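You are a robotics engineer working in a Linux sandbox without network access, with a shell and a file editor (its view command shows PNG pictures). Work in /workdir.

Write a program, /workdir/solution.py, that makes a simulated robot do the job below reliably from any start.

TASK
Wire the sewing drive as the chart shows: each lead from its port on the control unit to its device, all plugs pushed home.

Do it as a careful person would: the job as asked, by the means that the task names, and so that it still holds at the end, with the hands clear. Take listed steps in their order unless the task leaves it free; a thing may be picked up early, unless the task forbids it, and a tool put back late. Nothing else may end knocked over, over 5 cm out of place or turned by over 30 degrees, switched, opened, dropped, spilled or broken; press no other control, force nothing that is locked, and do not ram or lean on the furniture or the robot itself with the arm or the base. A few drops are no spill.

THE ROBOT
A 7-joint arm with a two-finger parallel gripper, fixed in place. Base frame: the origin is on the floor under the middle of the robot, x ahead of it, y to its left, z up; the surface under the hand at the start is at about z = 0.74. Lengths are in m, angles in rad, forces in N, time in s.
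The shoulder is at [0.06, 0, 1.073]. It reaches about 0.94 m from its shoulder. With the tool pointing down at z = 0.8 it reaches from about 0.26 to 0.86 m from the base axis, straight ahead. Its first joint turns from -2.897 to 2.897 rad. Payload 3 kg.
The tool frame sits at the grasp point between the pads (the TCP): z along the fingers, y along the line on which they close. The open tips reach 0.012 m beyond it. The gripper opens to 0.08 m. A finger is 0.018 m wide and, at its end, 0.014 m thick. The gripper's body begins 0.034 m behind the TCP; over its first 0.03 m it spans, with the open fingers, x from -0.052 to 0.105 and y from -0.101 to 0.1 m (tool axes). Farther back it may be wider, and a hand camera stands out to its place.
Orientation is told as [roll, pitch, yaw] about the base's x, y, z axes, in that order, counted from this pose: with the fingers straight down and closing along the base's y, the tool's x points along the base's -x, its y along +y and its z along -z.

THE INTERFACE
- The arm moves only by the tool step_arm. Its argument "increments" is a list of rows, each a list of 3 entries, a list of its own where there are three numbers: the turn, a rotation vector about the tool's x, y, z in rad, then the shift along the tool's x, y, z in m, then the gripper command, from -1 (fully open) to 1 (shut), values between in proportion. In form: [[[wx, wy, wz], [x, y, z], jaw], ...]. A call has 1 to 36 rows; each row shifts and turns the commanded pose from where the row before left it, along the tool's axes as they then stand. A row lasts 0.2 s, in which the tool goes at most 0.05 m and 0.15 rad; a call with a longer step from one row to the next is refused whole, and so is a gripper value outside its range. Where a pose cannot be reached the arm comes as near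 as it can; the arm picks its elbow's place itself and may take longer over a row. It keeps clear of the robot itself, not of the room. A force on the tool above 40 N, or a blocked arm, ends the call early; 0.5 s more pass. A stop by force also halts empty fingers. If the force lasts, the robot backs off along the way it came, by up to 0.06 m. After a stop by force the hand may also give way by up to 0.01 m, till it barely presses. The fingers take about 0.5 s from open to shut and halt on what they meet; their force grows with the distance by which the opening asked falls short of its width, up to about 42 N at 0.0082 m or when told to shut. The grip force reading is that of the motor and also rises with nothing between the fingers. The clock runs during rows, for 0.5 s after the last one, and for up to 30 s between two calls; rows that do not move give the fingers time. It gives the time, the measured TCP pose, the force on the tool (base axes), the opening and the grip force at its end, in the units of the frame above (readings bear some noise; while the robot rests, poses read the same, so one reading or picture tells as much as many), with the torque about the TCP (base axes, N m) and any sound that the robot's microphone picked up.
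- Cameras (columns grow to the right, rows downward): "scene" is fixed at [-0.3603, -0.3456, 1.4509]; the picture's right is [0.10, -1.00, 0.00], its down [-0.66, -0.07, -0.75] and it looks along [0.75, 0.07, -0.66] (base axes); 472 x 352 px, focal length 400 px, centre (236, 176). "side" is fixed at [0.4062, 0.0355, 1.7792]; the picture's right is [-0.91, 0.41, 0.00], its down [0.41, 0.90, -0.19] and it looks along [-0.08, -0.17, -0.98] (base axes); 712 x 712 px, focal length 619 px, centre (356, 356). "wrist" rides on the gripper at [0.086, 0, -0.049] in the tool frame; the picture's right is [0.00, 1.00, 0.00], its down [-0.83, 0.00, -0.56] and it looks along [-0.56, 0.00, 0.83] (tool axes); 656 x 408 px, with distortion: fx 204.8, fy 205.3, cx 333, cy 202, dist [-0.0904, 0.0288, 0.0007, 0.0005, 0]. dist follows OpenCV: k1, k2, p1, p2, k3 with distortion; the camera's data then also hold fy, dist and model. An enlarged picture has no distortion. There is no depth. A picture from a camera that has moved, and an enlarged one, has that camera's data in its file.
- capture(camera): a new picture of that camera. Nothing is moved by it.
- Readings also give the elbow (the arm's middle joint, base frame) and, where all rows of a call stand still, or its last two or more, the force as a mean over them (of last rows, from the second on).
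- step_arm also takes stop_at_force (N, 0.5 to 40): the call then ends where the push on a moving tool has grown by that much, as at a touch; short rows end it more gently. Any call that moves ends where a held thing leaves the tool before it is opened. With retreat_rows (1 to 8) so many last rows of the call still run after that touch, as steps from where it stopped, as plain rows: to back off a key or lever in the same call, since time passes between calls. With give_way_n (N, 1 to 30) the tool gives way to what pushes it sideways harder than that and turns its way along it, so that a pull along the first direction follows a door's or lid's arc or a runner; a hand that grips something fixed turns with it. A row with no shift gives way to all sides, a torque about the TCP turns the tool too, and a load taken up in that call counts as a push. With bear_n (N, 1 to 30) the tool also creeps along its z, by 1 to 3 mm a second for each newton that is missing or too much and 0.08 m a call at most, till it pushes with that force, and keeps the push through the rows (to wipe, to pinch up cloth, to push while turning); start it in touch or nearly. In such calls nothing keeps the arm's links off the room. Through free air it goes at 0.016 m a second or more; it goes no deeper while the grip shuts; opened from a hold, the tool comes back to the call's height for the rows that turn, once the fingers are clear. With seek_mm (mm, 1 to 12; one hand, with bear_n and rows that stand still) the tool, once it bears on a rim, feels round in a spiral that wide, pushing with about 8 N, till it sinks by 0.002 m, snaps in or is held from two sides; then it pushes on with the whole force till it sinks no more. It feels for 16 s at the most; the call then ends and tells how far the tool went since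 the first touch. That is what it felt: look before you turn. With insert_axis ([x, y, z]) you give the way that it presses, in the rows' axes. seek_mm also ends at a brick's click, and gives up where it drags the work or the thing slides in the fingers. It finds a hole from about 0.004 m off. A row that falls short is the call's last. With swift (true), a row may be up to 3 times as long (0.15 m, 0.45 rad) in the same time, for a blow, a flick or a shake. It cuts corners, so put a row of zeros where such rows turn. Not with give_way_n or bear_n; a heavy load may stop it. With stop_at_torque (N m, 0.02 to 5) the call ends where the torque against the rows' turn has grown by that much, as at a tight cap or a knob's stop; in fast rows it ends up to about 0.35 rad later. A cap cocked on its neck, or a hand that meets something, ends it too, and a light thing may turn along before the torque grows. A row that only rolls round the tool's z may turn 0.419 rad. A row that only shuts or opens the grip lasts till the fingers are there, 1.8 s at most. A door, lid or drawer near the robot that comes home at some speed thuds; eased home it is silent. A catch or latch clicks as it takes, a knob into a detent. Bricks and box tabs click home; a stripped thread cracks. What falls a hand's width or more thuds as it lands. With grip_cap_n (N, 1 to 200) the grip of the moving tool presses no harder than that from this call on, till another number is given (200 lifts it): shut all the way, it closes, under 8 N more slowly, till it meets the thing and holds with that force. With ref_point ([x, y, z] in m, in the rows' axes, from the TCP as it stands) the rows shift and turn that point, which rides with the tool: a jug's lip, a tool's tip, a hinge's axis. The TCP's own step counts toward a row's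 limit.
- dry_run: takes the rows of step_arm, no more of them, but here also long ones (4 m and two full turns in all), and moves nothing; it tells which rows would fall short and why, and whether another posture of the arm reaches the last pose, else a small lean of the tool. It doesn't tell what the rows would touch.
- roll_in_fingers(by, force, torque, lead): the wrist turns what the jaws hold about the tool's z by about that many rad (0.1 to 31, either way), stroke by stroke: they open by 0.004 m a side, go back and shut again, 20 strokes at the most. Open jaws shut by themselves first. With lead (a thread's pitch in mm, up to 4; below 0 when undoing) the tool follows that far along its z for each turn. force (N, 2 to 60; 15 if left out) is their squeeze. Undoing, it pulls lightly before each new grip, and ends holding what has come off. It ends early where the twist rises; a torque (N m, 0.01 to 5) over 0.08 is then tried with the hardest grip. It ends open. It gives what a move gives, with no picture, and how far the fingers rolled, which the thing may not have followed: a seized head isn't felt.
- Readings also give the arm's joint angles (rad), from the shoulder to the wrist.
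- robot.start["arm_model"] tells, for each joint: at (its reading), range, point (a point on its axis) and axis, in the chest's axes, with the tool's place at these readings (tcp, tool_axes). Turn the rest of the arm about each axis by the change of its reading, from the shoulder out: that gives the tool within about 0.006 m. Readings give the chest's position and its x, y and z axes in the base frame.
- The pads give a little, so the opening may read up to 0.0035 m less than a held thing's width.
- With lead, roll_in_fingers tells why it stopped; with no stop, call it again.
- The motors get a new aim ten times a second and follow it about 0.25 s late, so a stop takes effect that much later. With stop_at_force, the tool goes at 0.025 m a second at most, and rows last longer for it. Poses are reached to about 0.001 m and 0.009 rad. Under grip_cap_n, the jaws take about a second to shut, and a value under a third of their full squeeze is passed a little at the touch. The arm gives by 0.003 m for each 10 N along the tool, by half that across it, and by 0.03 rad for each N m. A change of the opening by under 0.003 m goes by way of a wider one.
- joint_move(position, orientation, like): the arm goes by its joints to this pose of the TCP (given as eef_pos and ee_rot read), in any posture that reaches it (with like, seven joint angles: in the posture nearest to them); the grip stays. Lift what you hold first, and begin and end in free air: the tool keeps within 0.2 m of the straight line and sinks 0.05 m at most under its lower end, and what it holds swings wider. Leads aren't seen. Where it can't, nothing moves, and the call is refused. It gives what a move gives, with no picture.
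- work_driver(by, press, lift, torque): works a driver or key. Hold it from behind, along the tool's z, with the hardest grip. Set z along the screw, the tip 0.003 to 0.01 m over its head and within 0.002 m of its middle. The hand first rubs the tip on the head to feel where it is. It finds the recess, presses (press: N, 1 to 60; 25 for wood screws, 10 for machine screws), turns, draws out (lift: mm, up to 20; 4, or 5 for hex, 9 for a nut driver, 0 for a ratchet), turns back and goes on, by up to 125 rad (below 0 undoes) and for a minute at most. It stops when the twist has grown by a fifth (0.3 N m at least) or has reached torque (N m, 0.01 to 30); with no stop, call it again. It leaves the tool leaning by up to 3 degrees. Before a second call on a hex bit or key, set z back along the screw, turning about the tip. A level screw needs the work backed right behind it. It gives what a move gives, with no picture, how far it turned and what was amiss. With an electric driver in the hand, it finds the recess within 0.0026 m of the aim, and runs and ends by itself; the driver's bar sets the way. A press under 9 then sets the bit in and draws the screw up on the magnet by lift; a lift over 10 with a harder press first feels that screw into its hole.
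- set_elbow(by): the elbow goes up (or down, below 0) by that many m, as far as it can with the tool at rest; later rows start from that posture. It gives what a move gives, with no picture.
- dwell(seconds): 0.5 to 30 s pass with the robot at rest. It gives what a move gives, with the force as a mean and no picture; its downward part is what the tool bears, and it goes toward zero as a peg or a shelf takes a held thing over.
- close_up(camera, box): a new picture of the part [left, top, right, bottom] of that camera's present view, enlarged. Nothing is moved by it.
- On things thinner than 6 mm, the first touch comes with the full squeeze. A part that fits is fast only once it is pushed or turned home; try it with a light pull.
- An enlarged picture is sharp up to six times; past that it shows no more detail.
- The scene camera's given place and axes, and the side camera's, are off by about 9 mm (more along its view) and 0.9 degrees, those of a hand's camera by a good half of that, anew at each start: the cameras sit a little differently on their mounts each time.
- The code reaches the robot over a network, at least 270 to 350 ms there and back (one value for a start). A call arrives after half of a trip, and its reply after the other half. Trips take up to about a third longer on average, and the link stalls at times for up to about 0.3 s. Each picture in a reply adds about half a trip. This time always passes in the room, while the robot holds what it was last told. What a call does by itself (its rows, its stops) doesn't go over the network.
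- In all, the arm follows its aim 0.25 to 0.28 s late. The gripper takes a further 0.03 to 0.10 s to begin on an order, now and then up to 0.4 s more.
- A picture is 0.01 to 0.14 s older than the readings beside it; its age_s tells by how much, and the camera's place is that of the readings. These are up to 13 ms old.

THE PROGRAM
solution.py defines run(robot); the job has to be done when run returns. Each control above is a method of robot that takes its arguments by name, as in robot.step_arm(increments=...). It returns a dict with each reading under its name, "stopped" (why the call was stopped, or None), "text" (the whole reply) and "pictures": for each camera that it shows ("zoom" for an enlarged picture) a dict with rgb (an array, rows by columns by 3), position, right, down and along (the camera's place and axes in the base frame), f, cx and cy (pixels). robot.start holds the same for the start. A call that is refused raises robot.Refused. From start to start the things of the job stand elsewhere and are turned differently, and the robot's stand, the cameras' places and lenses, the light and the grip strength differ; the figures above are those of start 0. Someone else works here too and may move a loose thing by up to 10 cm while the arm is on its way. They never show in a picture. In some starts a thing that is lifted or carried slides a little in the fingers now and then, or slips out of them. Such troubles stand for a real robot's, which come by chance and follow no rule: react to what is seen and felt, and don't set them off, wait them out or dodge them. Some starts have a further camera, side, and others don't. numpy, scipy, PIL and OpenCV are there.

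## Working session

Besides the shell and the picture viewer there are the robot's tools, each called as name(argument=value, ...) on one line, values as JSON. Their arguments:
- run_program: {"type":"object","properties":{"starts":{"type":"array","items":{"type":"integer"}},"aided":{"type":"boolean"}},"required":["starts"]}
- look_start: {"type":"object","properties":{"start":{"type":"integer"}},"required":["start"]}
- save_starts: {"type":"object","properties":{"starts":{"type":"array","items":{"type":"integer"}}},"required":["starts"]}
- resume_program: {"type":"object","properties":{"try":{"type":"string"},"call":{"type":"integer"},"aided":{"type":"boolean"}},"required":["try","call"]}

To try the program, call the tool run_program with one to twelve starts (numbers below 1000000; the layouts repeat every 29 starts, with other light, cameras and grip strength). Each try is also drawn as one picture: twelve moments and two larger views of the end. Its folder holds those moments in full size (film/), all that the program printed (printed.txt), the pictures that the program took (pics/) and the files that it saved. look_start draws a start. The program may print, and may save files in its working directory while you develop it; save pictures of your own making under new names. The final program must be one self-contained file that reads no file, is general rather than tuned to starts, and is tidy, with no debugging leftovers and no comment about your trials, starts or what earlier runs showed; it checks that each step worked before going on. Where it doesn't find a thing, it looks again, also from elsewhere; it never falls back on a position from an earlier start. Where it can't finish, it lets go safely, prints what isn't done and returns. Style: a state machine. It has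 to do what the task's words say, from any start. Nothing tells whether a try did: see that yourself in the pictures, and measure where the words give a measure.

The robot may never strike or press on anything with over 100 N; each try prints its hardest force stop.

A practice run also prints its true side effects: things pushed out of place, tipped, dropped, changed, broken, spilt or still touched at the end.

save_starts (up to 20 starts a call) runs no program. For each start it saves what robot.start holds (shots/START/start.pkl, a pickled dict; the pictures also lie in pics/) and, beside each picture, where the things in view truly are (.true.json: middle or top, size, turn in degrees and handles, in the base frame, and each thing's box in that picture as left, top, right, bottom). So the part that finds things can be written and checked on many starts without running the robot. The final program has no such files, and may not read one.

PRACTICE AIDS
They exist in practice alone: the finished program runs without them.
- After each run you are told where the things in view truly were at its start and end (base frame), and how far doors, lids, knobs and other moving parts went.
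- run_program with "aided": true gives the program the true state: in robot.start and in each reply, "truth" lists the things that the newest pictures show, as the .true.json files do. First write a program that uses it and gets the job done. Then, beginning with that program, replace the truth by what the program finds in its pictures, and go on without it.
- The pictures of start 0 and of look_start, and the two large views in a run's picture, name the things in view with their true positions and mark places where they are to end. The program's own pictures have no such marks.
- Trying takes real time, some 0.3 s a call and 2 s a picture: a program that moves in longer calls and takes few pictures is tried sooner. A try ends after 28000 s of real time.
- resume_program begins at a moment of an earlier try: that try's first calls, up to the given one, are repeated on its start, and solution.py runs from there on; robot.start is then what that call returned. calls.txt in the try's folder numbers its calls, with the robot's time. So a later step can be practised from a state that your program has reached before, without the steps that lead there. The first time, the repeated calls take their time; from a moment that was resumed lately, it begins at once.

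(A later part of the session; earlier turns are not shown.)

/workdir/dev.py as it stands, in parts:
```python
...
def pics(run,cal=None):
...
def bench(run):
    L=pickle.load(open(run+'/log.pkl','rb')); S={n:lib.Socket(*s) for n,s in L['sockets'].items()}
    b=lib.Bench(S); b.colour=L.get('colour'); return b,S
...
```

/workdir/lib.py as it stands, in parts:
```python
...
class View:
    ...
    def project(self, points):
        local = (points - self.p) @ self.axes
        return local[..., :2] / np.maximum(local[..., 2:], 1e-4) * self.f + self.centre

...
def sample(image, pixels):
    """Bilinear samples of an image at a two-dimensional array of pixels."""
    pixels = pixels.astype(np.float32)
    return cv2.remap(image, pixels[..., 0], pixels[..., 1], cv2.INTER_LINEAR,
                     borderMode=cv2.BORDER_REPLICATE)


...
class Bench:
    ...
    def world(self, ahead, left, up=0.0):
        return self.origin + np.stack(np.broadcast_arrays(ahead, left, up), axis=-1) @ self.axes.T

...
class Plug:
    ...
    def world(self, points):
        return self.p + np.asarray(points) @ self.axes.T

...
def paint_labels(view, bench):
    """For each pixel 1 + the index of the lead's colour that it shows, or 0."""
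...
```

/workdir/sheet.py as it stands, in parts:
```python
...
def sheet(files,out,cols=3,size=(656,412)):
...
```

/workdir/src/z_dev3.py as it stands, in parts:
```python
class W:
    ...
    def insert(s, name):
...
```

```bash
cd /workdir && cat src/g_job.py src/z_spy.py src/z_dev4.py mk.sh dev.py
```

```text
# ---------------------------------------------------------------- the state machine

class State(enum.Enum):
    FIND_PORTS = enum.auto()
    CALIBRATE = enum.auto()
    FIND_DEVICES = enum.auto()
    SURVEY = enum.auto()
    DONE = enum.auto()


class Job:
    """Each state is the method of the same name: it does its step, checks it and names the next state."""

    def __init__(self, robot):
        self.robot, self.arm = robot, Arm(robot)
        self.sockets, self.views, self.bench = {}, [], None

    # ------------------------------------------------------------ finding the sockets

    def find_ports(self):
        arm, z = self.arm, NOMINAL_TABLE_Z + SOCKET_HEIGHT
        towards = guess_direction(self.robot.start["pictures"]["scene"])
        for swing, turned, out in ((0, 0, 0.40), (0, 0, 0.33), (0.3, 0.3, 0.38), (-0.3, -0.3, 0.38),
                                   (0.3, 0.8, 0.33), (-0.3, -0.8, 0.33)):
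            yaw = towards + turned
            place = out * heading(towards + swing) + (z + 0.225) * UP
            if not arm.take_posture(place, tool_axes(yaw)):
                continue
            middle = place * [1, 1, 0] + 0.12 * heading(yaw) + z * UP
            view = arm.look([middle + attitude(yaw) @ [ahead, left, 0]
                             for ahead in (-0.1, 0.1) for left in (-0.22, 0.22)])
            self.sockets = find_ports(find_plates(view, z))
            if self.sockets:
                return State.CALIBRATE
        raise Trouble("the control unit was not found")

    def control_unit(self):
        return Socket(np.mean([self.sockets[name].p for name in PORTS], axis=0), self.sockets["A"].yaw)

    def visit(self, target, points, azimuth, elevation, distance, pitch, roll):
        """A picture of the points with the camera at this direction and distance from the target."""
        yaw = self.sockets["A"].yaw + azimuth
        self.arm.aim_camera(target - distance * attitude(yaw, -elevation)[:, 0], tool_axes(yaw, pitch, roll))
        return self.arm.look(points)

    def refine(self, reach):
        """Fit the camera and the sockets to all views. Returns how often each socket was seen well."""
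        sightings = [(view, name, measure_plate(view, self.sockets[name], reach))
                     for view, names in self.views for name in names]
        sightings = [sighting for sighting in sightings if sighting[2] is not None]
        if len(sightings) < 8:
            return collections.Counter()
        self.arm.correction, self.sockets, errors = adjust(sightings, self.sockets, self.arm.correction)
        return collections.Counter(name for (_, name, _), error in zip(sightings, errors) if error < 1.5)

    def calibrate(self):
        """See the ports from several sides, which also tells how the camera sits on the hand."""
        self.views = []
        target = self.control_unit().p
        corners = [self.sockets[name].corners(1.8) for name in PORTS]
        for stand in ((0.45, 0.85, 0.175, 0.1, 0.3), (0.2, 0.97, 0.16, -0.15, -0.25), (0, 0.75, 0.17, 0.15, 0),
                      (-0.45, 0.85, 0.175, 0.1, -0.3), (-0.2, 0.97, 0.16, -0.15, 0.25)):
            self.views.append((self.visit(target, corners, *stand), PORTS))
        self.refine(0.012)
        if sum(self.refine(0.003).values()) < 12:
            raise Trouble("the ports were not seen clearly")
        return State.FIND_DEVICES

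    def find_devices(self):
        """Two devices stand in line on either side of the control unit."""
        unit = self.control_unit()
        frame = attitude(unit.yaw)
        for names, side in ((ROW[:2], 1), (ROW[-2:], -1)):
            span = unit.on_face(side * np.array([0.12, 0.32]), np.array([-0.03, 0.03]))
            for stand in ((0, 0.85, 0.17, 0, 0), (0.2 * side, 0.75, 0.17, 0.1, 0), (0, 0.95, 0.2, -0.1, 0)):
                view = self.visit(span.mean(0), span, *stand)
                plates = (np.reshape(find_plates(view, unit.p[2]), (-1, 3)) - unit.p) @ frame
                plates = plates[(np.abs(plates[:, 0]) < 0.03) & (side * plates[:, 1] > 0.1)]
                if len(plates) != len(names):
                    continue
                for name, plate in zip(names, plates[np.argsort(-plates[:, 1])]):
                    self.sockets[name] = Socket(unit.p + frame @ plate, unit.yaw)
                self.views.append((view, names))
                seen = self.refine(0.003)
                if all(seen[name] for name in names):
                    break
            else:
                raise Trouble("the sockets of %s and %s were not found" % names)
        self.bench = Bench(self.sockets)
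        return State.SURVEY

import pickle, time
LOG = open('log.txt', 'w')
def log(*a):
    print(*a, file=LOG); LOG.flush()
class Spy:
    def __init__(s, robot):
        s._r = robot; s.start = robot.start; s.Refused = robot.Refused; s.n = 0; s.truth=None
    def __getattr__(s, name):
        fn = getattr(s._r, name)
        def call(**kw):
            try: r = fn(**kw)
            except s.Refused as e:
                log('   REFUSED', name, e); raise
            s.n += 1
            if 'truth' in r and r.get('pictures'): s.truth = r['truth']
            if 'eef_pos' in r:
                extra = [l for l in r['text'].split('\n') if l.split(':')[0] not in ('time','eef_pos','ee_rot','force','ft_torque','width','grasp_force','joint angles','elbow',"joints allow a turn about the tool's z of",'chest position','chest axes')]
                log('   #%d %s t=%s p=%s q=%s F=%s w=%s %s' % (s.n, name, r['time'], r['eef_pos'], np.round(r['joint angles'],2).tolist(), r['force'], r['width'], extra or ''))
            elif 'pictures' in r:
                for c, p in r['pictures'].items():
                    pickle.dump((s.n, c, {k: v for k, v in p.items() if k != 'rgb'}, cv2.imencode('.png', np.asarray(p['rgb'])[..., ::-1])[1], r.get('truth')), PICS); PICS.flush()
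                log('   #%d %s %s' % (s.n, name, kw.get('camera')))
            return r
        return call
PICS = open('pics.pkl', 'wb')
def run(robot):
    robot=Spy(robot); j=Job(robot)
    j.find_ports(); j.calibrate(); j.find_devices()
    b,arm=j.bench,j.arm
    log('cal',arm.correction.round(4),b.z, dict(j.refine(0.003)))
    for n, k in j.sockets.items(): log(n, b.local(k.p).round(4), round(k.yaw-b.yaw, 4))
    arm.go(arm.p+0.1*UP)
    arm.aim_camera(b.world(-0.14,0.05,0.42),tool_axes(b.yaw,-0.35))
    V=[arm.look([b.world(a,u) for a in (-.33,.0) for u in us]) for us in ((-.4,.07),(.03,.5))]
    b.learn_colour(V[0])
    pickle.dump(dict(cal=arm.correction, colour=b.colour, sockets={n:(k.p,k.yaw) for n,k in j.sockets.items()}), open('log.pkl','wb'))
cat src/[a-y]_*.py > lib.py
if [ -n "$1" ]; then cat lib.py src/z_spy.py src/$1 > solution.py; else cp lib.py solution.py; fi
import json,glob,cv2,numpy as np,pickle
import lib
def load(f,cal=np.zeros(6)):
    d=json.load(open(f[:-4]+'.json')); d['rgb']=cv2.imread(f)[...,::-1].copy(); return lib.View(d,cal)
def zooms(run): return sorted(glob.glob(run+'/pics/*zoom.png'),key=lambda f:int(f.split('/')[-1].split('_')[0]))
def pics(run,cal=None):
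    if cal is None:
        try: cal=pickle.load(open(run+'/log.pkl','rb'))['cal']
        except Exception: cal=np.zeros(6)
    out={};f=open(run+'/pics.pkl','rb')
    while True:
        try: n,c,d,png,truth=pickle.load(f)
        except Exception: break
        d['rgb']=cv2.imdecode(png,1)[...,::-1].copy(); v=lib.View(d,cal if d['rgb'].shape[1]==656 else np.zeros(6)); v.truth=truth; out[n]=v
    return out
def bench(run):
    L=pickle.load(open(run+'/log.pkl','rb')); S={n:lib.Socket(*s) for n,s in L['sockets'].items()}
    b=lib.Bench(S); b.colour=L.get('colour'); return b,S
def show(run,ns,cols=3,w=560,out='v/a.jpg'):
    from sheet import sheet
    P=pics(run);ims=[]
    for n in ns:
        im=P[n].rgb[...,::-1].copy();cv2.putText(im,str(n),(4,22),0,0.8,(0,255,255),2);ims.append(im)
    sheet(ims,out,cols,(w,w*412//656))
def showall(run,sel,cols=5,size=(400,300)):
    from sheet import sheet
    P=pics(run);ims=[]
    for n in P:
        if sel(n,P[n]):
            im=P[n].rgb[...,::-1].copy();cv2.putText(im,str(n),(4,22),0,0.8,(0,255,255),2);ims.append(im)
    sheet(ims,'v/a.jpg',cols,size)
```

```bash
cd /workdir && cat src/z_prims.py src/z_dev3.py; cat /tmp/ext3.py | head -120; cat sheet.py m3.py
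```

```text
class W:
    def __init__(s, robot):
        s.robot = robot; s.arm = arm = Arm(robot)
        yaw = guess_direction(robot.start['pictures']['scene'])
        arm.take_posture(0.40*heading(yaw)+1.0*UP, tool_axes(yaw))
        z = NOMINAL_TABLE_Z + SOCKET_HEIGHT
        c = 0.52*heading(yaw) + z*UP
        v = arm.look([c + a*heading(yaw) + b*heading(yaw+np.pi/2) for a in (-.1,.1) for b in (-.22,.22)])
        s.sockets = find_ports(find_plates(v, z))
        views = []
        def visit(X, pts, az, el, d, pitch, roll):
            y = s.sockets['A'].yaw + az
            R = tool_axes(y, pitch, roll)
            arm.go(X - d*attitude(y, -el)[:,0] - R@MOUNT_P, R)
            return arm.look(pts)
        def adj(reach):
            S = [(v, n, measure_plate(v, s.sockets[n], reach)) for v, names in views for n in names]
            S = [x for x in S if x[2] is not None]
            arm.correction, s.sockets, err = adjust(S, s.sockets, arm.correction)
            log('cal', arm.correction.round(4), len(S), err.max().round(2))
        X = np.mean([s.sockets[n].p for n in PORTS], 0)
        for spec in [(.45,.85,.175,.1,.3),(.2,.97,.16,-.15,-.25),(0,.75,.17,.15,0),(-.45,.85,.175,.1,-.3),(-.2,.97,.16,-.15,.25)]:
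            views.append((visit(X, [s.sockets[n].corners(1.8) for n in PORTS], *spec), PORTS))
        adj(0.012)
        mid = Socket(np.mean([s.sockets[n].p for n in PORTS], 0), s.sockets['A'].yaw)
        for names, side in ((ROW[:2], 1), (ROW[-2:], -1)):
            v = visit(mid.on_face(side*0.22, 0), mid.on_face(side*np.array([.12,.32]), [-.03,.03]), 0, .85, .17, 0, 0)
            P = [p for p in find_plates(v, mid.p[2]) if abs((p-mid.p)@heading(mid.yaw)) < 0.03 and side*(p-mid.p)@heading(mid.yaw+np.pi/2) > 0.1]
            P.sort(key=lambda p: -p@heading(mid.yaw+np.pi/2)); assert len(P) == 2
            for n, p in zip(names, P): s.sockets[n] = Socket(p, mid.yaw)
            views.append((v, names))
        adj(0.003)
        s.b = Bench(s.sockets)
        for n, k in s.sockets.items(): log(n, s.b.local(k.p).round(4), round(k.yaw-s.b.yaw, 4))
        pickle.dump(dict(cal=arm.correction, sockets={n:(k.p,k.yaw) for n,k in s.sockets.items()}), open('log.pkl','wb'))
        s.home = []
    def survey(s, us=(0, -0.24, 0.24)):
        b, arm = s.b, s.arm; found = {c: [] for c in COLOURS}
        for u in us:
            arm.go(b.world(-0.11, u, 0.21), tool_axes(b.yaw, -0.2))
            v = arm.look([b.world(a, u+c) for a in (-.32,.02) for c in (-.2,.2)])
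            if b.colour is None: b.learn_colour(v)
            for c in COLOURS: found[c] += find_plugs(v, b, c, s.home)
        out = {}
        for c in COLOURS:
            out[c] = []
            for m, p in sorted(found[c], key=lambda x: -x[0]):
                if all(norm(p.p-o.p) > 0.014 for o in out[c]): out[c].append(p)
            out[c].sort(key=lambda p: -b.local(p.p)[1])
            log('survey', c, [(b.local(p.p)[:2].round(3).tolist(), round(np.degrees(wrap(p.yaw-b.yaw)))) for p in out[c]])
        return out
    def truth(s, colour):
        log('  truth', [(s.b.local(np.array(t['centre'])).round(4).tolist(), round(np.degrees(wrap(np.radians(t['yaw']+90)-s.b.yaw))), t['tilt'], t['foot_top_z']) for t in s.robot.truth or [] if t['name'] == colour+' plug'])
    def grasp(s, plug, pitch=0.0):
        arm, b = s.arm, s.b
        R = tool_axes(plug.yaw, pitch); arm.jaw = 1 - 0.028/0.04
        arm.follow([(plug.p + 0.11*UP, R), (plug.p + 0.05*UP, R)])
        v = arm.look(plug.box(0.012))
        plug, met = fit_plug(v, b, plug, LYING, 0.004); log('pregrasp', b.local(plug.p).round(4), met)
        R = tool_axes(plug.yaw, pitch); p = plug.world([-0.002, 0, 0]); p[2] = b.z + 0.017
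        arm.follow([(p + 0.02*UP, R), (p, R)], step=0.01, stop_at_force=6)
        arm.set_opening(0); log('width', arm.width)
        s.rel = Plug(plug.colour, (plug.p - p) @ R, R.T @ plug.axes)
    def held(s):
        arm = s.arm
        g = Plug(s.rel.colour, arm.p + arm.axes @ s.rel.p, arm.axes @ s.rel.axes)
        v = arm.look(g.box(0.006))
        g = Plug(s.rel.colour, arm.p + arm.axes @ s.rel.p, arm.axes @ s.rel.axes)
        def usable(P):
            q = (P - arm.p) @ arm.axes
            return (np.abs(q[:,1]) < 0.0065) | (q[:,0] > 0.010)
        p, met = fit_plug(v, s.b, g, np.array([.004,.001,.004,.01,.2,.01]), 0.003, usable)
        s.rel = Plug(p.colour, (p.p - arm.p) @ arm.axes, arm.axes.T @ p.axes)
        log('held', (s.rel.p*1e3).round(2), turn_vector(POINTING_DOWN @ s.rel.axes).round(3), round(met,2)); s.truth(p.colour)
        return p
    def tool_for(s, p, axes):
        R = axes @ s.rel.axes.T
        return p - R @ s.rel.p, R
    def insert(s, name):
        arm, k = s.arm, s.sockets[name]; c = s.rel.colour
        n = heading(s.b.yaw); A = attitude(s.b.yaw)
        at = lambda gap: k.p - (PLUG_HALF[0] + gap)*n
        arm.go(*s.tool_for(at(TIP_LENGTH[c]+0.006), A), step=0.02)
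        for _ in range(3):
            p = s.held()
            tip = (p.world([PLUG_HALF[0]+TIP_LENGTH[c],0,0]) - k.p) @ A
            log('tip err', (tip*1e3).round(2), turn_vector(A.T@p.axes).round(3))
            if norm(tip[1:]) < 0.0004: break
            arm.go(*s.tool_for(at(TIP_LENGTH[c]+0.004), A))
        for F in (3, 6, 20):
            arm.go(*s.tool_for(at(-0.003), A), step=0.002, stop_at_force=F)
            p = s.held(); log('pushed', F, ((p.p - at(0)) @ A*1e3).round(2), arm.force @ A)
        arm.go(arm.p - 0.003*n, step=0.001, stop_at_force=3)
        p = s.held(); log('pulled', ((p.p - at(0)) @ A*1e3).round(2), arm.force @ A)
        arm.set_opening(0.026)
        arm.go(arm.p + 0.04*UP, step=0.02)
        v = arm.look(p.box(0.012))
        p, met = fit_plug(v, s.b, Plug(c, at(0), A), np.array([.005,.001,.001,.05,.05,.05]), 0.004)
        log('home', ((p.p - at(0)) @ A*1e3).round(2), met); s.truth(c)
        s.home.append(p)
        arm.go(arm.p + 0.04*UP - 0.05*n)
class W:
    def __init__(s, robot):
        s.robot = robot; s.arm = arm = Arm(robot)
        yaw = guess_direction(robot.start['pictures']['scene'])
        arm.take_posture(0.40*heading(yaw)+1.0*UP, tool_axes(yaw))
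        z = NOMINAL_TABLE_Z + SOCKET_HEIGHT
        c = 0.52*heading(yaw) + z*UP
        v = arm.look([c + a*heading(yaw) + b*heading(yaw+np.pi/2) for a in (-.1,.1) for b in (-.22,.22)])
        s.sockets = find_ports(find_plates(v, z))
        views = []
        def visit(X, pts, az, el, d, pitch, roll):
            y = s.sockets['A'].yaw + az
            R = tool_axes(y, pitch, roll)
            arm.go(X - d*attitude(y, -el)[:,0] - R@MOUNT_P, R)
            return arm.look(pts)
        def adj(reach):
            S = [(v, n, measure_plate(v, s.sockets[n], reach)) for v, names in views for n in names]
            S = [x for x in S if x[2] is not None]
            arm.correction, s.sockets, err = adjust(S, s.sockets, arm.correction)
            log('cal', arm.correction.round(4), len(S), err.max().round(2))
        X = np.mean([s.sockets[n].p for n in PORTS], 0)
        for spec in [(.45,.85,.175,.1,.3),(.2,.97,.16,-.15,-.25),(0,.75,.17,.15,0),(-.45,.85,.175,.1,-.3),(-.2,.97,.16,-.15,.25)]:
            views.append((visit(X, [s.sockets[n].corners(1.8) for n in PORTS], *spec), PORTS))
        adj(0.012)
        mid = Socket(np.mean([s.sockets[n].p for n in PORTS], 0), s.sockets['A'].yaw)
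        for names, side in ((ROW[:2], 1), (ROW[-2:], -1)):
            v = visit(mid.on_face(side*0.22, 0), mid.on_face(side*np.array([.12,.32]), [-.03,.03]), 0, .85, .17, 0, 0)
            P = [p for p in find_plates(v, mid.p[2]) if abs((p-mid.p)@heading(mid.yaw)) < 0.03 and side*(p-mid.p)@heading(mid.yaw+np.pi/2) > 0.1]
            P.sort(key=lambda p: -p@heading(mid.yaw+np.pi/2)); assert len(P) == 2
            for n, p in zip(names, P): s.sockets[n] = Socket(p, mid.yaw)
            views.append((v, names))
        adj(0.003)
        s.b = Bench(s.sockets)
        for n, k in s.sockets.items(): log(n, s.b.local(k.p).round(4), round(k.yaw-s.b.yaw, 4))
        pickle.dump(dict(cal=arm.correction, sockets={n:(k.p,k.yaw) for n,k in s.sockets.items()}), open('log.pkl','wb'))
        s.home = []
    def survey(s, us=(0, -0.24, 0.24)):
        b, arm = s.b, s.arm; found = {c: [] for c in COLOURS}
        for u in us:
            arm.go(b.world(-0.11, u, 0.21), tool_axes(b.yaw, -0.2))
            v = arm.look([b.world(a, u+c) for a in (-.32,.02) for c in (-.2,.2)])
            if b.colour is None: b.learn_colour(v)
            for c in COLOURS: found[c] += find_plugs(v, b, c, s.home)
        out = {}
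        for c in COLOURS:
            out[c] = []
            for m, p in sorted(found[c], key=lambda x: -x[0]):
                if all(norm(p.p-o.p) > 0.014 for o in out[c]): out[c].append(p)
            out[c].sort(key=lambda p: -b.local(p.p)[1])
            log('survey', c, [(b.local(p.p)[:2].round(3).tolist(), round(np.degrees(wrap(p.yaw-b.yaw)))) for p in out[c]])
        return out
    def truth(s, colour):
        log('  truth', [(s.b.local(np.array(t['centre'])).round(4).tolist(), round(np.degrees(wrap(np.radians(t['yaw']+90)-s.b.yaw))), t['tilt'], t['foot_top_z']) for t in s.robot.truth or [] if t['name'] == colour+' plug'])
    def grasp(s, plug, pitch=0.0):
        arm, b = s.arm, s.b
        R = tool_axes(plug.yaw, pitch); arm.jaw = 1 - 0.028/0.04
        arm.follow([(plug.p + 0.11*UP, R), (plug.p + 0.05*UP, R)])
        v = arm.look(plug.box(0.012))
        plug, met = fit_plug(v, b, plug, LYING, 0.004); log('pregrasp', b.local(plug.p).round(4), met)
        R = tool_axes(plug.yaw, pitch); p = plug.world([-0.002, 0, 0]); p[2] = b.z + 0.017
        arm.follow([(p + 0.02*UP, R), (p, R)], step=0.01, stop_at_force=6)
        arm.set_opening(0); log('width', arm.width)
        s.rel = Plug(plug.colour, (plug.p - p) @ R, R.T @ plug.axes)
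    def held(s):
        arm = s.arm
        g = Plug(s.rel.colour, arm.p + arm.axes @ s.rel.p, arm.axes @ s.rel.axes)
        v = arm.look(g.box(0.006))
        g = Plug(s.rel.colour, arm.p + arm.axes @ s.rel.p, arm.axes @ s.rel.axes)
        def usable(P):
            q = (P - arm.p) @ arm.axes
            return (np.abs(q[:,1]) < 0.0065) | (q[:,0] > 0.010)
        p, met = fit_plug(v, s.b, g, np.array([.004,.001,.004,.01,.2,.01]), 0.003, usable)
        s.rel = Plug(p.colour, (p.p - arm.p) @ arm.axes, arm.axes.T @ p.axes)
        log('held', (s.rel.p*1e3).round(2), turn_vector(POINTING_DOWN @ s.rel.axes).round(3), round(met,2)); s.truth(p.colour)
        return p
    def tool_for(s, p, axes):
        R = axes @ s.rel.axes.T
        return p - R @ s.rel.p, R
    def insert(s, name):
        arm, k = s.arm, s.sockets[name]; c = s.rel.colour
        n = heading(s.b.yaw); A = attitude(s.b.yaw)
        at = lambda gap: k.p - (PLUG_HALF[0] + gap)*n
        arm.go(*s.tool_for(at(TIP_LENGTH[c]+0.006), A), step=0.02)
        for _ in range(3):
            p = s.held()
            tip = (p.world([PLUG_HALF[0]+TIP_LENGTH[c],0,0]) - k.p) @ A
            log('tip err', (tip*1e3).round(2), turn_vector(A.T@p.axes).round(3))
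            if norm(tip[1:]) < 0.0004: break
            arm.go(*s.tool_for(at(TIP_LENGTH[c]+0.004), A))
        for F in (3, 6, 20):
            arm.go(*s.tool_for(at(-0.003), A), step=0.002, stop_at_force=F)
            p = s.held(); log('pushed', F, ((p.p - at(0)) @ A*1e3).round(2), arm.force @ A)
        arm.go(arm.p - 0.003*n, step=0.001, stop_at_force=3)
        p = s.held(); log('pulled', ((p.p - at(0)) @ A*1e3).round(2), arm.force @ A)
        arm.set_opening(0.026)
        arm.go(arm.p + 0.04*UP, step=0.02)
        v = arm.look(p.box(0.012))
        p, met = fit_plug(v, s.b, Plug(c, at(0), A), np.array([.005,.001,.001,.05,.05,.05]), 0.004)
        log('home', ((p.p - at(0)) @ A*1e3).round(2), met); s.truth(c)
        s.home.append(p)
        arm.go(arm.p + 0.04*UP - 0.05*n)
def glide(arm, poses, speed=0.03, turn_speed=0.12):
    pts=[(arm.p, arm.axes)]+poses
    seg=[max(norm(b[0]-a[0])/speed, norm(turn_vector(a[1].T@b[1]))/turn_speed,1e-6) for a,b in zip(pts,pts[1:])]
    T=np.r_[0,np.cumsum(seg)]; N=int(np.ceil(T[-1]))
    def at(t):
        k=min(np.searchsorted(T,t,'right')-1,len(seg)-1); f=(t-T[k])/seg[k]; a,b=pts[k],pts[k+1]
        return a[0]+f*(b[0]-a[0]), a[1]@turn(f*turn_vector(a[1].T@b[1]))
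    S=[at(t) for t in np.r_[[0]*4,np.linspace(0,T[-1],N+1)[1:],[T[-1]]*4]]
    out=[(np.mean([s[0] for s in S[k:k+5]],0), Rotation.from_matrix([s[1] for s in S[k:k+5]]).mean().as_matrix()) for k in range(len(S)-4)]
    return arm.follow(out, step=0.049, turn_step=0.149)
def peek(w, colour, X, r=0.3):
    sc = View(w.robot.start['pictures']['scene'])
    u = sc.project(X); h = r*sc.f/norm(X - sc.p)
    u = np.clip(u, [h, .75*h], [472-h, 352-.75*h])
    try: w.robot.close_up(camera='scene', box=[int(u[0]-h), int(u[1]-h*.75), int(u[0]+h), int(u[1]+h*.75)])
    except w.robot.Refused: w.robot.capture(camera='scene')
    w.truth(colour)
from scipy.sparse import csgraph, coo_matrix
CELL=0.002
def overview(w):
    arm,b=w.arm,w.b
    R=tool_axes(b.yaw,-0.35); arm.jaw=-1
    arm.go(b.world(-0.14,0.05,0.42)-R@MOUNT_P,R)
    V=[arm.look([b.world(a,u) for a in (-.33,.0) for u in us]) for us in ((-.4,.07),(.03,.5))]
    if b.colour is None: b.learn_colour(V[0])
    u,a=np.meshgrid(np.arange(-0.4,0.5,CELL),np.arange(-0.34,0,CELL))
    L=[cv2.remap(paint_labels(v,b),v.project(b.world(a,u,0.003)).astype(np.float32),None,cv2.INTER_NEAREST) for v in V]
    return np.where(u<0.05,L[0],L[1]), np.stack([a,u],-1), V
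def trace(plan,grid,c):
    own=plan==COLOURS.index(c)+1
    m=cv2.dilate(own.astype(np.uint8),np.ones((5,5)))
    lab,k=ndimage.label(m,np.ones((3,3))); m=lab==1+np.argmax(np.bincount(lab.ravel())[1:])
    pts=np.argwhere(m&own)
    from scipy.spatial import cKDTree
    T=cKDTree(pts); G=T.sparse_distance_matrix(T,7.2).tocsr(); G.data=G.data**1.3
    d=csgraph.dijkstra(G,indices=0); i=np.argmax(np.where(np.isfinite(d),d,0))
    d,pre=csgraph.dijkstra(G,indices=i,return_predecessors=True); j=np.argmax(np.where(np.isfinite(d),d,0))
    path=[j]
    while path[-1]!=i: path.append(pre[path[-1]])
    P=grid[tuple(pts[path].T)]; P=ndimage.gaussian_filter1d(P,3,axis=0,mode='nearest')
    s=np.r_[0,np.cumsum(norm(np.diff(P,axis=0)))]; log('len',s[-1])
    t=np.arange(0,s[-1],0.002); return np.c_[np.interp(t,s,P[:,0]),np.interp(t,s,P[:,1])]
def run(robot):
    robot = Spy(robot); w = W(robot); arm, b = w.arm, w.b
    def pose(n,u,h,yaw,roll=0): return b.world(n,u,h), tool_axes(b.yaw+yaw,0,roll)
    sh=b.local(np.array([0.06,0,0])); log('shoulder',sh)
    if sh[0]>-0.47:
        for u in (0,0.1,-0.1):
            arm.take_posture(*pose(-0.1,sh[1]+u,0.2,np.pi/2))
            for r in (0.30,0.27,0.25,0.23,0.21,0.19):
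                n=sh[0]+np.sqrt(r*r-u*u)
                if n<-0.3: break
                P=pose(n,sh[1]+u,0.035,np.pi/2)
                log(r,u,robot.dry_run(increments=arm._rows([P],0.5,0.5))['text'].replace('\n',' | ')[:300])
                log('   ok',arm.go(*P), (arm.p-P[0]).round(4), turn_vector(arm.axes.T@P[1]).round(3))
            robot.capture(camera='scene')
            arm.go(*pose(-0.1,sh[1]+u,0.2,np.pi/2))
        return
    def pick(c,s):
        plan,grid,V=overview(w); P=trace(plan,grid,c)
        if P[0,1]>P[-1,1]: P=P[::-1]
        k=len(P)//2+int(s/0.002); M=P[k]; t=P[k+5]-P[k-5]; y=bearing(t)
        tips=(P[0]+P[-1])/2
        log('middle',s,M,y,tips); w.truth(c)
        arm.jaw=1-0.018/0.04
        arm.follow([pose(*M,0.12,y),pose(*M,0.025,y),pose(*M,0.017,y)])
        arm.go(*pose(*M,0.011,y),step=0.001,stop_at_force=2.5)
        arm.set_opening(0,grip_cap_n=15); log('width',arm.width)
        k=1+abs(s)/0.22
        glide(arm,[pose(*(M+(tips-M)*f),h*k,y) for f,h in ((0.1,0.07),(0.3,0.14),(0.6,0.19),(0.8,0.235))],0.025)
    def lay(c,s,u,side,nb=-0.225):
        y=np.pi/2; a=abs(s)
        path=[pose(nb+dn+a*e*0.3,u+s*(0.3-e*side),h+a*e,y) for dn,h,e in ((0.125,0.235,1),(0.119,0.19,1),(0.068,0.15,0.6),(0.026,0.08,0.2),(0,0.02,0))]
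        glide(arm,path[:1]); peek(w,c,arm.p-0.12*UP,0.22)
        glide(arm,path[1:],0.02)
        arm.set_opening(0.022); arm.go(arm.p+0.15*UP); peek(w,c,b.world(nb+0.08,u,0.05),0.22)
    for s,side in ((0.03,0),(0,0),(-0.05,0),(0,0),(0.05,0.7),(0,0),(0.08,0),(0,0),(0.08,0.7),(0,0),(0.11,0.7),(0,0)):
        pick('yellow',s); lay('yellow',s,0.3,side)
def run(robot):
    robot = Spy(robot); w = W(robot); arm, b = w.arm, w.b
    def pose(n,u,h,yaw,roll=0): return b.world(n,u,h), tool_axes(b.yaw+yaw,0,roll)
    sh=b.local(np.array([0.06,0,0])); log('shoulder',sh)
    if sh[0]>-0.47:
        for u in (0,0.1,-0.1):
            arm.take_posture(*pose(-0.1,sh[1]+u,0.2,np.pi/2))
            for r in (0.30,0.27,0.25,0.23,0.21,0.19):
                n=sh[0]+np.sqrt(r*r-u*u)
                if n<-0.3: break
                P=pose(n,sh[1]+u,0.035,np.pi/2)
                log(r,u,robot.dry_run(increments=arm._rows([P],0.5,0.5))['text'].replace('\n',' | ')[:300])
                log('   ok',arm.go(*P), (arm.p-P[0]).round(4), turn_vector(arm.axes.T@P[1]).round(3))
            robot.capture(camera='scene')
            arm.go(*pose(-0.1,sh[1]+u,0.2,np.pi/2))
        return
    def pick(c,s):
        plan,grid,V=overview(w); P=trace(plan,grid,c)
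        if P[0,1]>P[-1,1]: P=P[::-1]
        k=len(P)//2+int(s/0.002); M=P[k]; t=P[k+5]-P[k-5]; y=bearing(t)
        tips=(P[0]+P[-1])/2
        log('middle',s,M,y,tips); w.truth(c)
        arm.jaw=1-0.018/0.04
        arm.follow([pose(*M,0.12,y),pose(*M,0.025,y),pose(*M,0.017,y)])
        arm.go(*pose(*M,0.011,y),step=0.001,stop_at_force=2.5)
        arm.set_opening(0,grip_cap_n=15); log('width',arm.width)
        k=1+abs(s)/0.22
        glide(arm,[pose(*(M+(tips-M)*f),h*k,y) for f,h in ((0.1,0.07),(0.3,0.14),(0.6,0.19),(0.8,0.235))],0.025)
    def lay(c,s,u,side,nb=-0.225):
        y=np.pi/2; a=abs(s)
        path=[pose(nb+dn+a*e*0.3,u+s*(0.3-e*side),h+a*e,y) for dn,h,e in ((0.125,0.235,1),(0.119,0.19,1),(0.068,0.15,0.6),(0.026,0.08,0.2),(0,0.02,0))]
        glide(arm,path[:1]); peek(w,c,arm.p-0.12*UP,0.22)
        glide(arm,path[1:],0.02)
        arm.set_opening(0.022); arm.go(arm.p+0.15*UP); peek(w,c,b.world(nb+0.08,u,0.05),0.22)
    for s,side in ((0.03,0),(0,0),(-0.05,0),(0,0),(0.05,0.7),(0,0),(0.08,0),(0,0),(0.08,0.7),(0,0),(0.11,0.7),(0,0)):
        pick('yellow',s); lay('yellow',s,0.3,side)
import sys,glob,cv2,numpy as np
def sheet(files,out,cols=3,size=(656,412)):
    ims=[]
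    for f in files:
        a=cv2.imread(f) if isinstance(f,str) else f
        s=min(size[0]/a.shape[1],size[1]/a.shape[0]); a=cv2.resize(a,None,fx=s,fy=s,interpolation=cv2.INTER_AREA if s<1 else cv2.INTER_CUBIC)
        im=np.zeros((size[1],size[0],3),np.uint8); a=a[:size[1],:size[0]]; im[:a.shape[0],:a.shape[1]]=a
        if isinstance(f,str): cv2.putText(im,f.split('/')[-1][:-4],(4,16),0,0.5,(0,255,255),1)
        ims.append(im)
    while len(ims)%cols: ims.append(0*ims[0])
    cv2.imwrite(out,np.vstack([np.hstack(ims[k:k+cols]) for k in range(0,len(ims),cols)]))
if __name__=='__main__':
    cols=int(sys.argv[1]); w=int(sys.argv[2])
    sheet(sys.argv[3:],'v/a.jpg',cols,(w,w*412//656))
import pickle,cv2,numpy as np,json,lib,sys
def truth(i):
    T={}
    for c in ['scene','side','wrist']:
        for t in json.load(open(f'shots/{i}/pics/000_{c}.true.json'))['things']:
            T[(t['name'],tuple(t['centre']))]=t
    return list(T.values())
ims=[]
for i in range(int(sys.argv[1]),int(sys.argv[2])):
    S=pickle.load(open(f'shots/{i}/start.pkl','rb'))
    T=truth(i)
    pl=np.array([t['centre'] for t in T if 'plug' in t['name']]); c=pl.mean(0)
    yaw=np.pi/4*np.sign(c[1]); 
    v=lib.View(S['pictures']['side'])
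    u,n=np.meshgrid(np.arange(0.42,-0.42,-0.0013),np.arange(0.2,-0.22,-0.0013))
    X=c+n[...,None]*lib.heading(yaw)+u[...,None]*lib.heading(yaw+np.pi/2); X[...,2]=0.745
    im=lib.sample(v.rgb,v.project(X))[...,::-1].copy()
    cv2.putText(im,str(i),(5,25),0,0.9,(0,255,255),2);ims.append(im)
while len(ims)%3: ims.append(np.zeros_like(ims[0]))
cv2.imwrite('v/a.jpg',np.vstack([np.hstack(ims[k:k+3]) for k in range(0,len(ims),3)]))
```

```bash
cd /workdir && for i in 0 1 2 3 4 5 6 7 8 9; do grep -v '^   #' runs/010_start$i/log.txt | head -3 | cut -c1-220; grep -c '#' runs/010_start$i/log.txt; done; tail -12 runs/010_start3/log.txt | cut -c1-220; ls runs/010_start3
```

```text
cal [-0.0039 -0.0008 -0.0092 -0.0031  0.0017  0.0048] 0.7398086848094888 {'A': 5, 'B': 5, 'C': 5, 'D': 4, 'treadle': 1, 'motor': 1, 'lamp': 1, 'lift': 1}
A [0.0001 0.066  0.036 ] -0.0013
B [0.    0.022 0.036] -0.0013
20
cal [0.     0.0015 0.0005 0.0009 0.0036 0.002 ] 0.7398091106563912 {'A': 5, 'B': 5, 'C': 5, 'D': 5, 'treadle': 1, 'motor': 1, 'lamp': 1, 'lift': 1}
A [-0.0001  0.066   0.036 ] 0.0008
B [-0.     0.022  0.036] 0.0008
20
cal [-0.0007  0.001  -0.0057  0.005  -0.0032  0.0037] 0.7398098679698933 {'B': 5, 'C': 5, 'D': 4, 'A': 4, 'treadle': 1, 'motor': 1, 'lamp': 1, 'lift': 1}
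A [0.0001 0.066  0.036 ] -0.0019
B [0.    0.022 0.036] -0.0019
20
cal [ 0.0007  0.0031  0.0124 -0.0029 -0.0065  0.0058] 0.7398498996890075 {'A': 4, 'B': 5, 'C': 5, 'D': 3, 'treadle': 1, 'motor': 1, 'lamp': 1, 'lift': 1}
A [0.0002 0.066  0.036 ] -0.0025
B [0.0001 0.022  0.036 ] -0.0025
20
cal [-0.0019 -0.0031 -0.0022 -0.0027  0.0121  0.0082] 0.7399404744225901 {'A': 5, 'B': 5, 'C': 5, 'D': 5, 'treadle': 1, 'motor': 1, 'lamp': 1, 'lift': 1}
A [0.0001 0.066  0.036 ] -0.001
B [0.    0.022 0.036] -0.001
20
cal [ 0.0022 -0.002  -0.0099  0.0023  0.0027 -0.002 ] 0.7397195824181517 {'B': 5, 'C': 5, 'D': 4, 'A': 4, 'treadle': 1, 'motor': 1, 'lamp': 1, 'lift': 1}
A [0.    0.066 0.036] -0.0002
B [0.    0.022 0.036] -0.0002
20
cal [-0.0052  0.0001  0.0011 -0.0001  0.0017  0.0001] 0.7400075660718121 {'A': 5, 'B': 5, 'C': 5, 'D': 4, 'treadle': 1, 'motor': 1, 'lamp': 1, 'lift': 1}
A [-0.     0.066  0.036] 0.0001
B [-0.     0.022  0.036] 0.0001
20
cal [ 0.0017 -0.0005  0.0022  0.0002 -0.0038 -0.0012] 0.7399499502628517 {'A': 5, 'B': 5, 'C': 5, 'D': 5, 'treadle': 1, 'motor': 1, 'lamp': 1, 'lift': 1}
A [-0.     0.066  0.036] 0.0003
B [-0.     0.022  0.036] 0.0003
20
cal [-0.0003  0.0031  0.0013 -0.0116 -0.0074  0.0065] 0.7402434791052291 {'A': 4, 'B': 5, 'C': 5, 'D': 4, 'treadle': 1, 'motor': 1, 'lamp': 1, 'lift': 1}
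A [0.0001 0.066  0.036 ] -0.0013
B [0.    0.022 0.036] -0.0013
20
cal [ 0.0052  0.003  -0.0019  0.0041  0.0013 -0.0078] 0.7400024586548152 {'A': 5, 'B': 5, 'C': 5, 'D': 4, 'treadle': 1, 'motor': 1, 'lamp': 1, 'lift': 1}
A [-0.     0.066  0.036] 0.0007
B [-0.     0.022  0.036] 0.0007
20
A [0.0002 0.066  0.036 ] -0.0025
B [0.0001 0.022  0.036 ] -0.0025
C [-0.0001 -0.022   0.036 ] -0.0025
D [-0.0002 -0.066   0.036 ] -0.0025
treadle [1.000e-04 2.745e-01 3.600e-02] -0.0
motor [-0.0002  0.1746  0.036 ] -0.009
lamp [ 0.0002 -0.1599  0.036 ] 0.004
lift [ 1.000e-04 -2.649e-01  3.600e-02] -0.0099
   #17 step_arm t=30.7 p=[0.5519, 0.1725, 0.9567] q=[0.6, 0.08, -0.26, 2.3, 0.02, 0.77, -0.46] F=[0.6, 0.4, -0.6] w=0.0802 
   #18 step_arm t=33.1 p=[0.3289, 0.3259, 1.0855] q=[0.82, -0.18, 0.05, 2.18, 0.04, 1.48, 0.07] F=[0.6, -0.5, 0.4] w=0.0802 
   #19 close_up wrist
   #20 close_up wrist
calls.txt
film
film.png
log.pkl
log.txt
pics
pics.pkl
printed.txt
solution.py
```

```bash
cd /workdir && cat > /tmp/ov.py <<'EOF'
import sys; sys.path.insert(0,'/workdir')
from dev import *
from lib import *
from sheet import sheet
ims=[]
for i in sys.argv[1:]:
    run='runs/010_start'+i
    P=pics(run); b,S=bench(run)
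    u,n=np.meshgrid(np.arange(0.5,-0.4,-0.001),np.arange(0.0,-0.33,-0.001))
    X=b.world(n,u,0.003)
    A=[sample(P[k].rgb,P[k].project(X)) for k in (19,20)]
    im=np.where((u<0.05)[...,None],A[0],A[1])[...,::-1].copy()
    cv2.putText(im,i,(5,25),0,0.9,(0,255,255),2)
    ims.append(im)
sheet(ims,'v/a.jpg',2,(900,330))
EOF
python /tmp/ov.py 0 1 2 3 4 5 6 7 8 9
```

```text
(no output)
```

View /workdir/v/a.jpg

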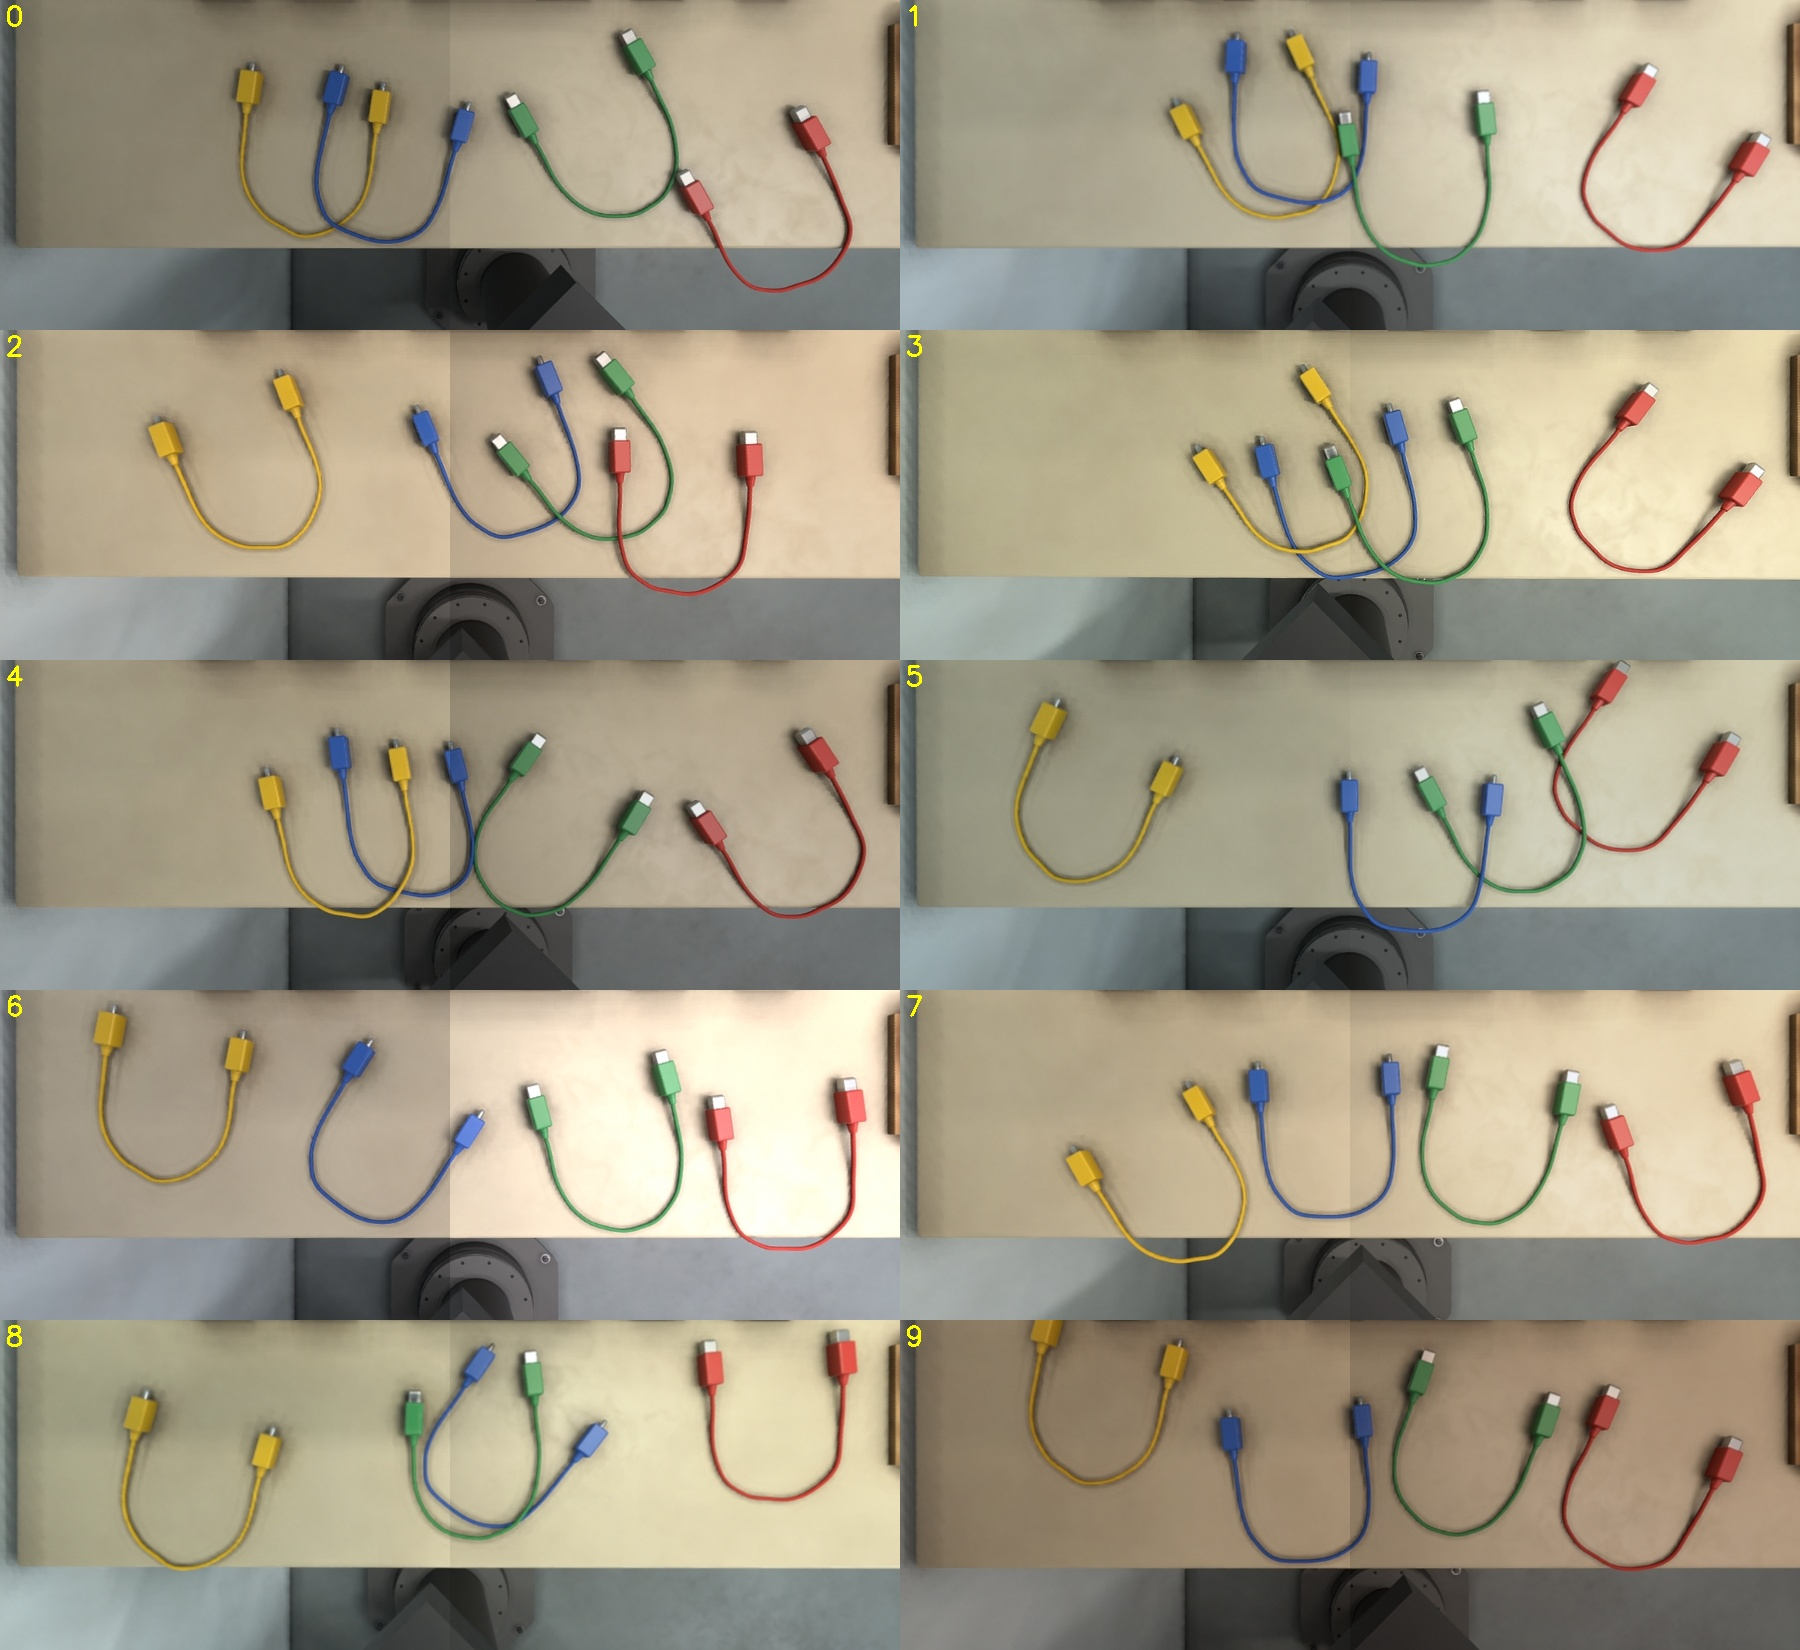

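```bash
cd /workdir && sh mk.sh z_dev4.py && cat > /tmp/ov2.py <<'EOF'
import sys; sys.path.insert(0,'/workdir')
from dev import *
from lib import *
from sheet import sheet
ims=[]
pal=np.array([[0,0,0],[0,255,0],[0,255,255],[0,0,255],[255,120,0]],np.uint8)
for i in sys.argv[1:]:
    run='runs/010_start'+i
    P=pics(run); b,S=bench(run)
    u,n=np.meshgrid(np.arange(0.5,-0.45,-0.001),np.arange(0.06,-0.33,-0.001))
    X=b.world(n,u,0.003)
    A=[sample(P[k].rgb,P[k].project(X)) for k in (19,20)]
    class V: rgb=np.where((u<0.05)[...,None],A[0],A[1])
    L=paint_labels(V,b)
    im=np.where((L>0)[...,None],pal[L],V.rgb[...,::-1]//2)
    cv2.putText(im,i,(5,25),0,0.9,(0,255,255),2)
    ims.append(im)
sheet(ims,'v/a.jpg',2,(950,390))
EOF
python /tmp/ov2.py 0 1 3 4 5 6 8 9
```

```text
(no output)
```

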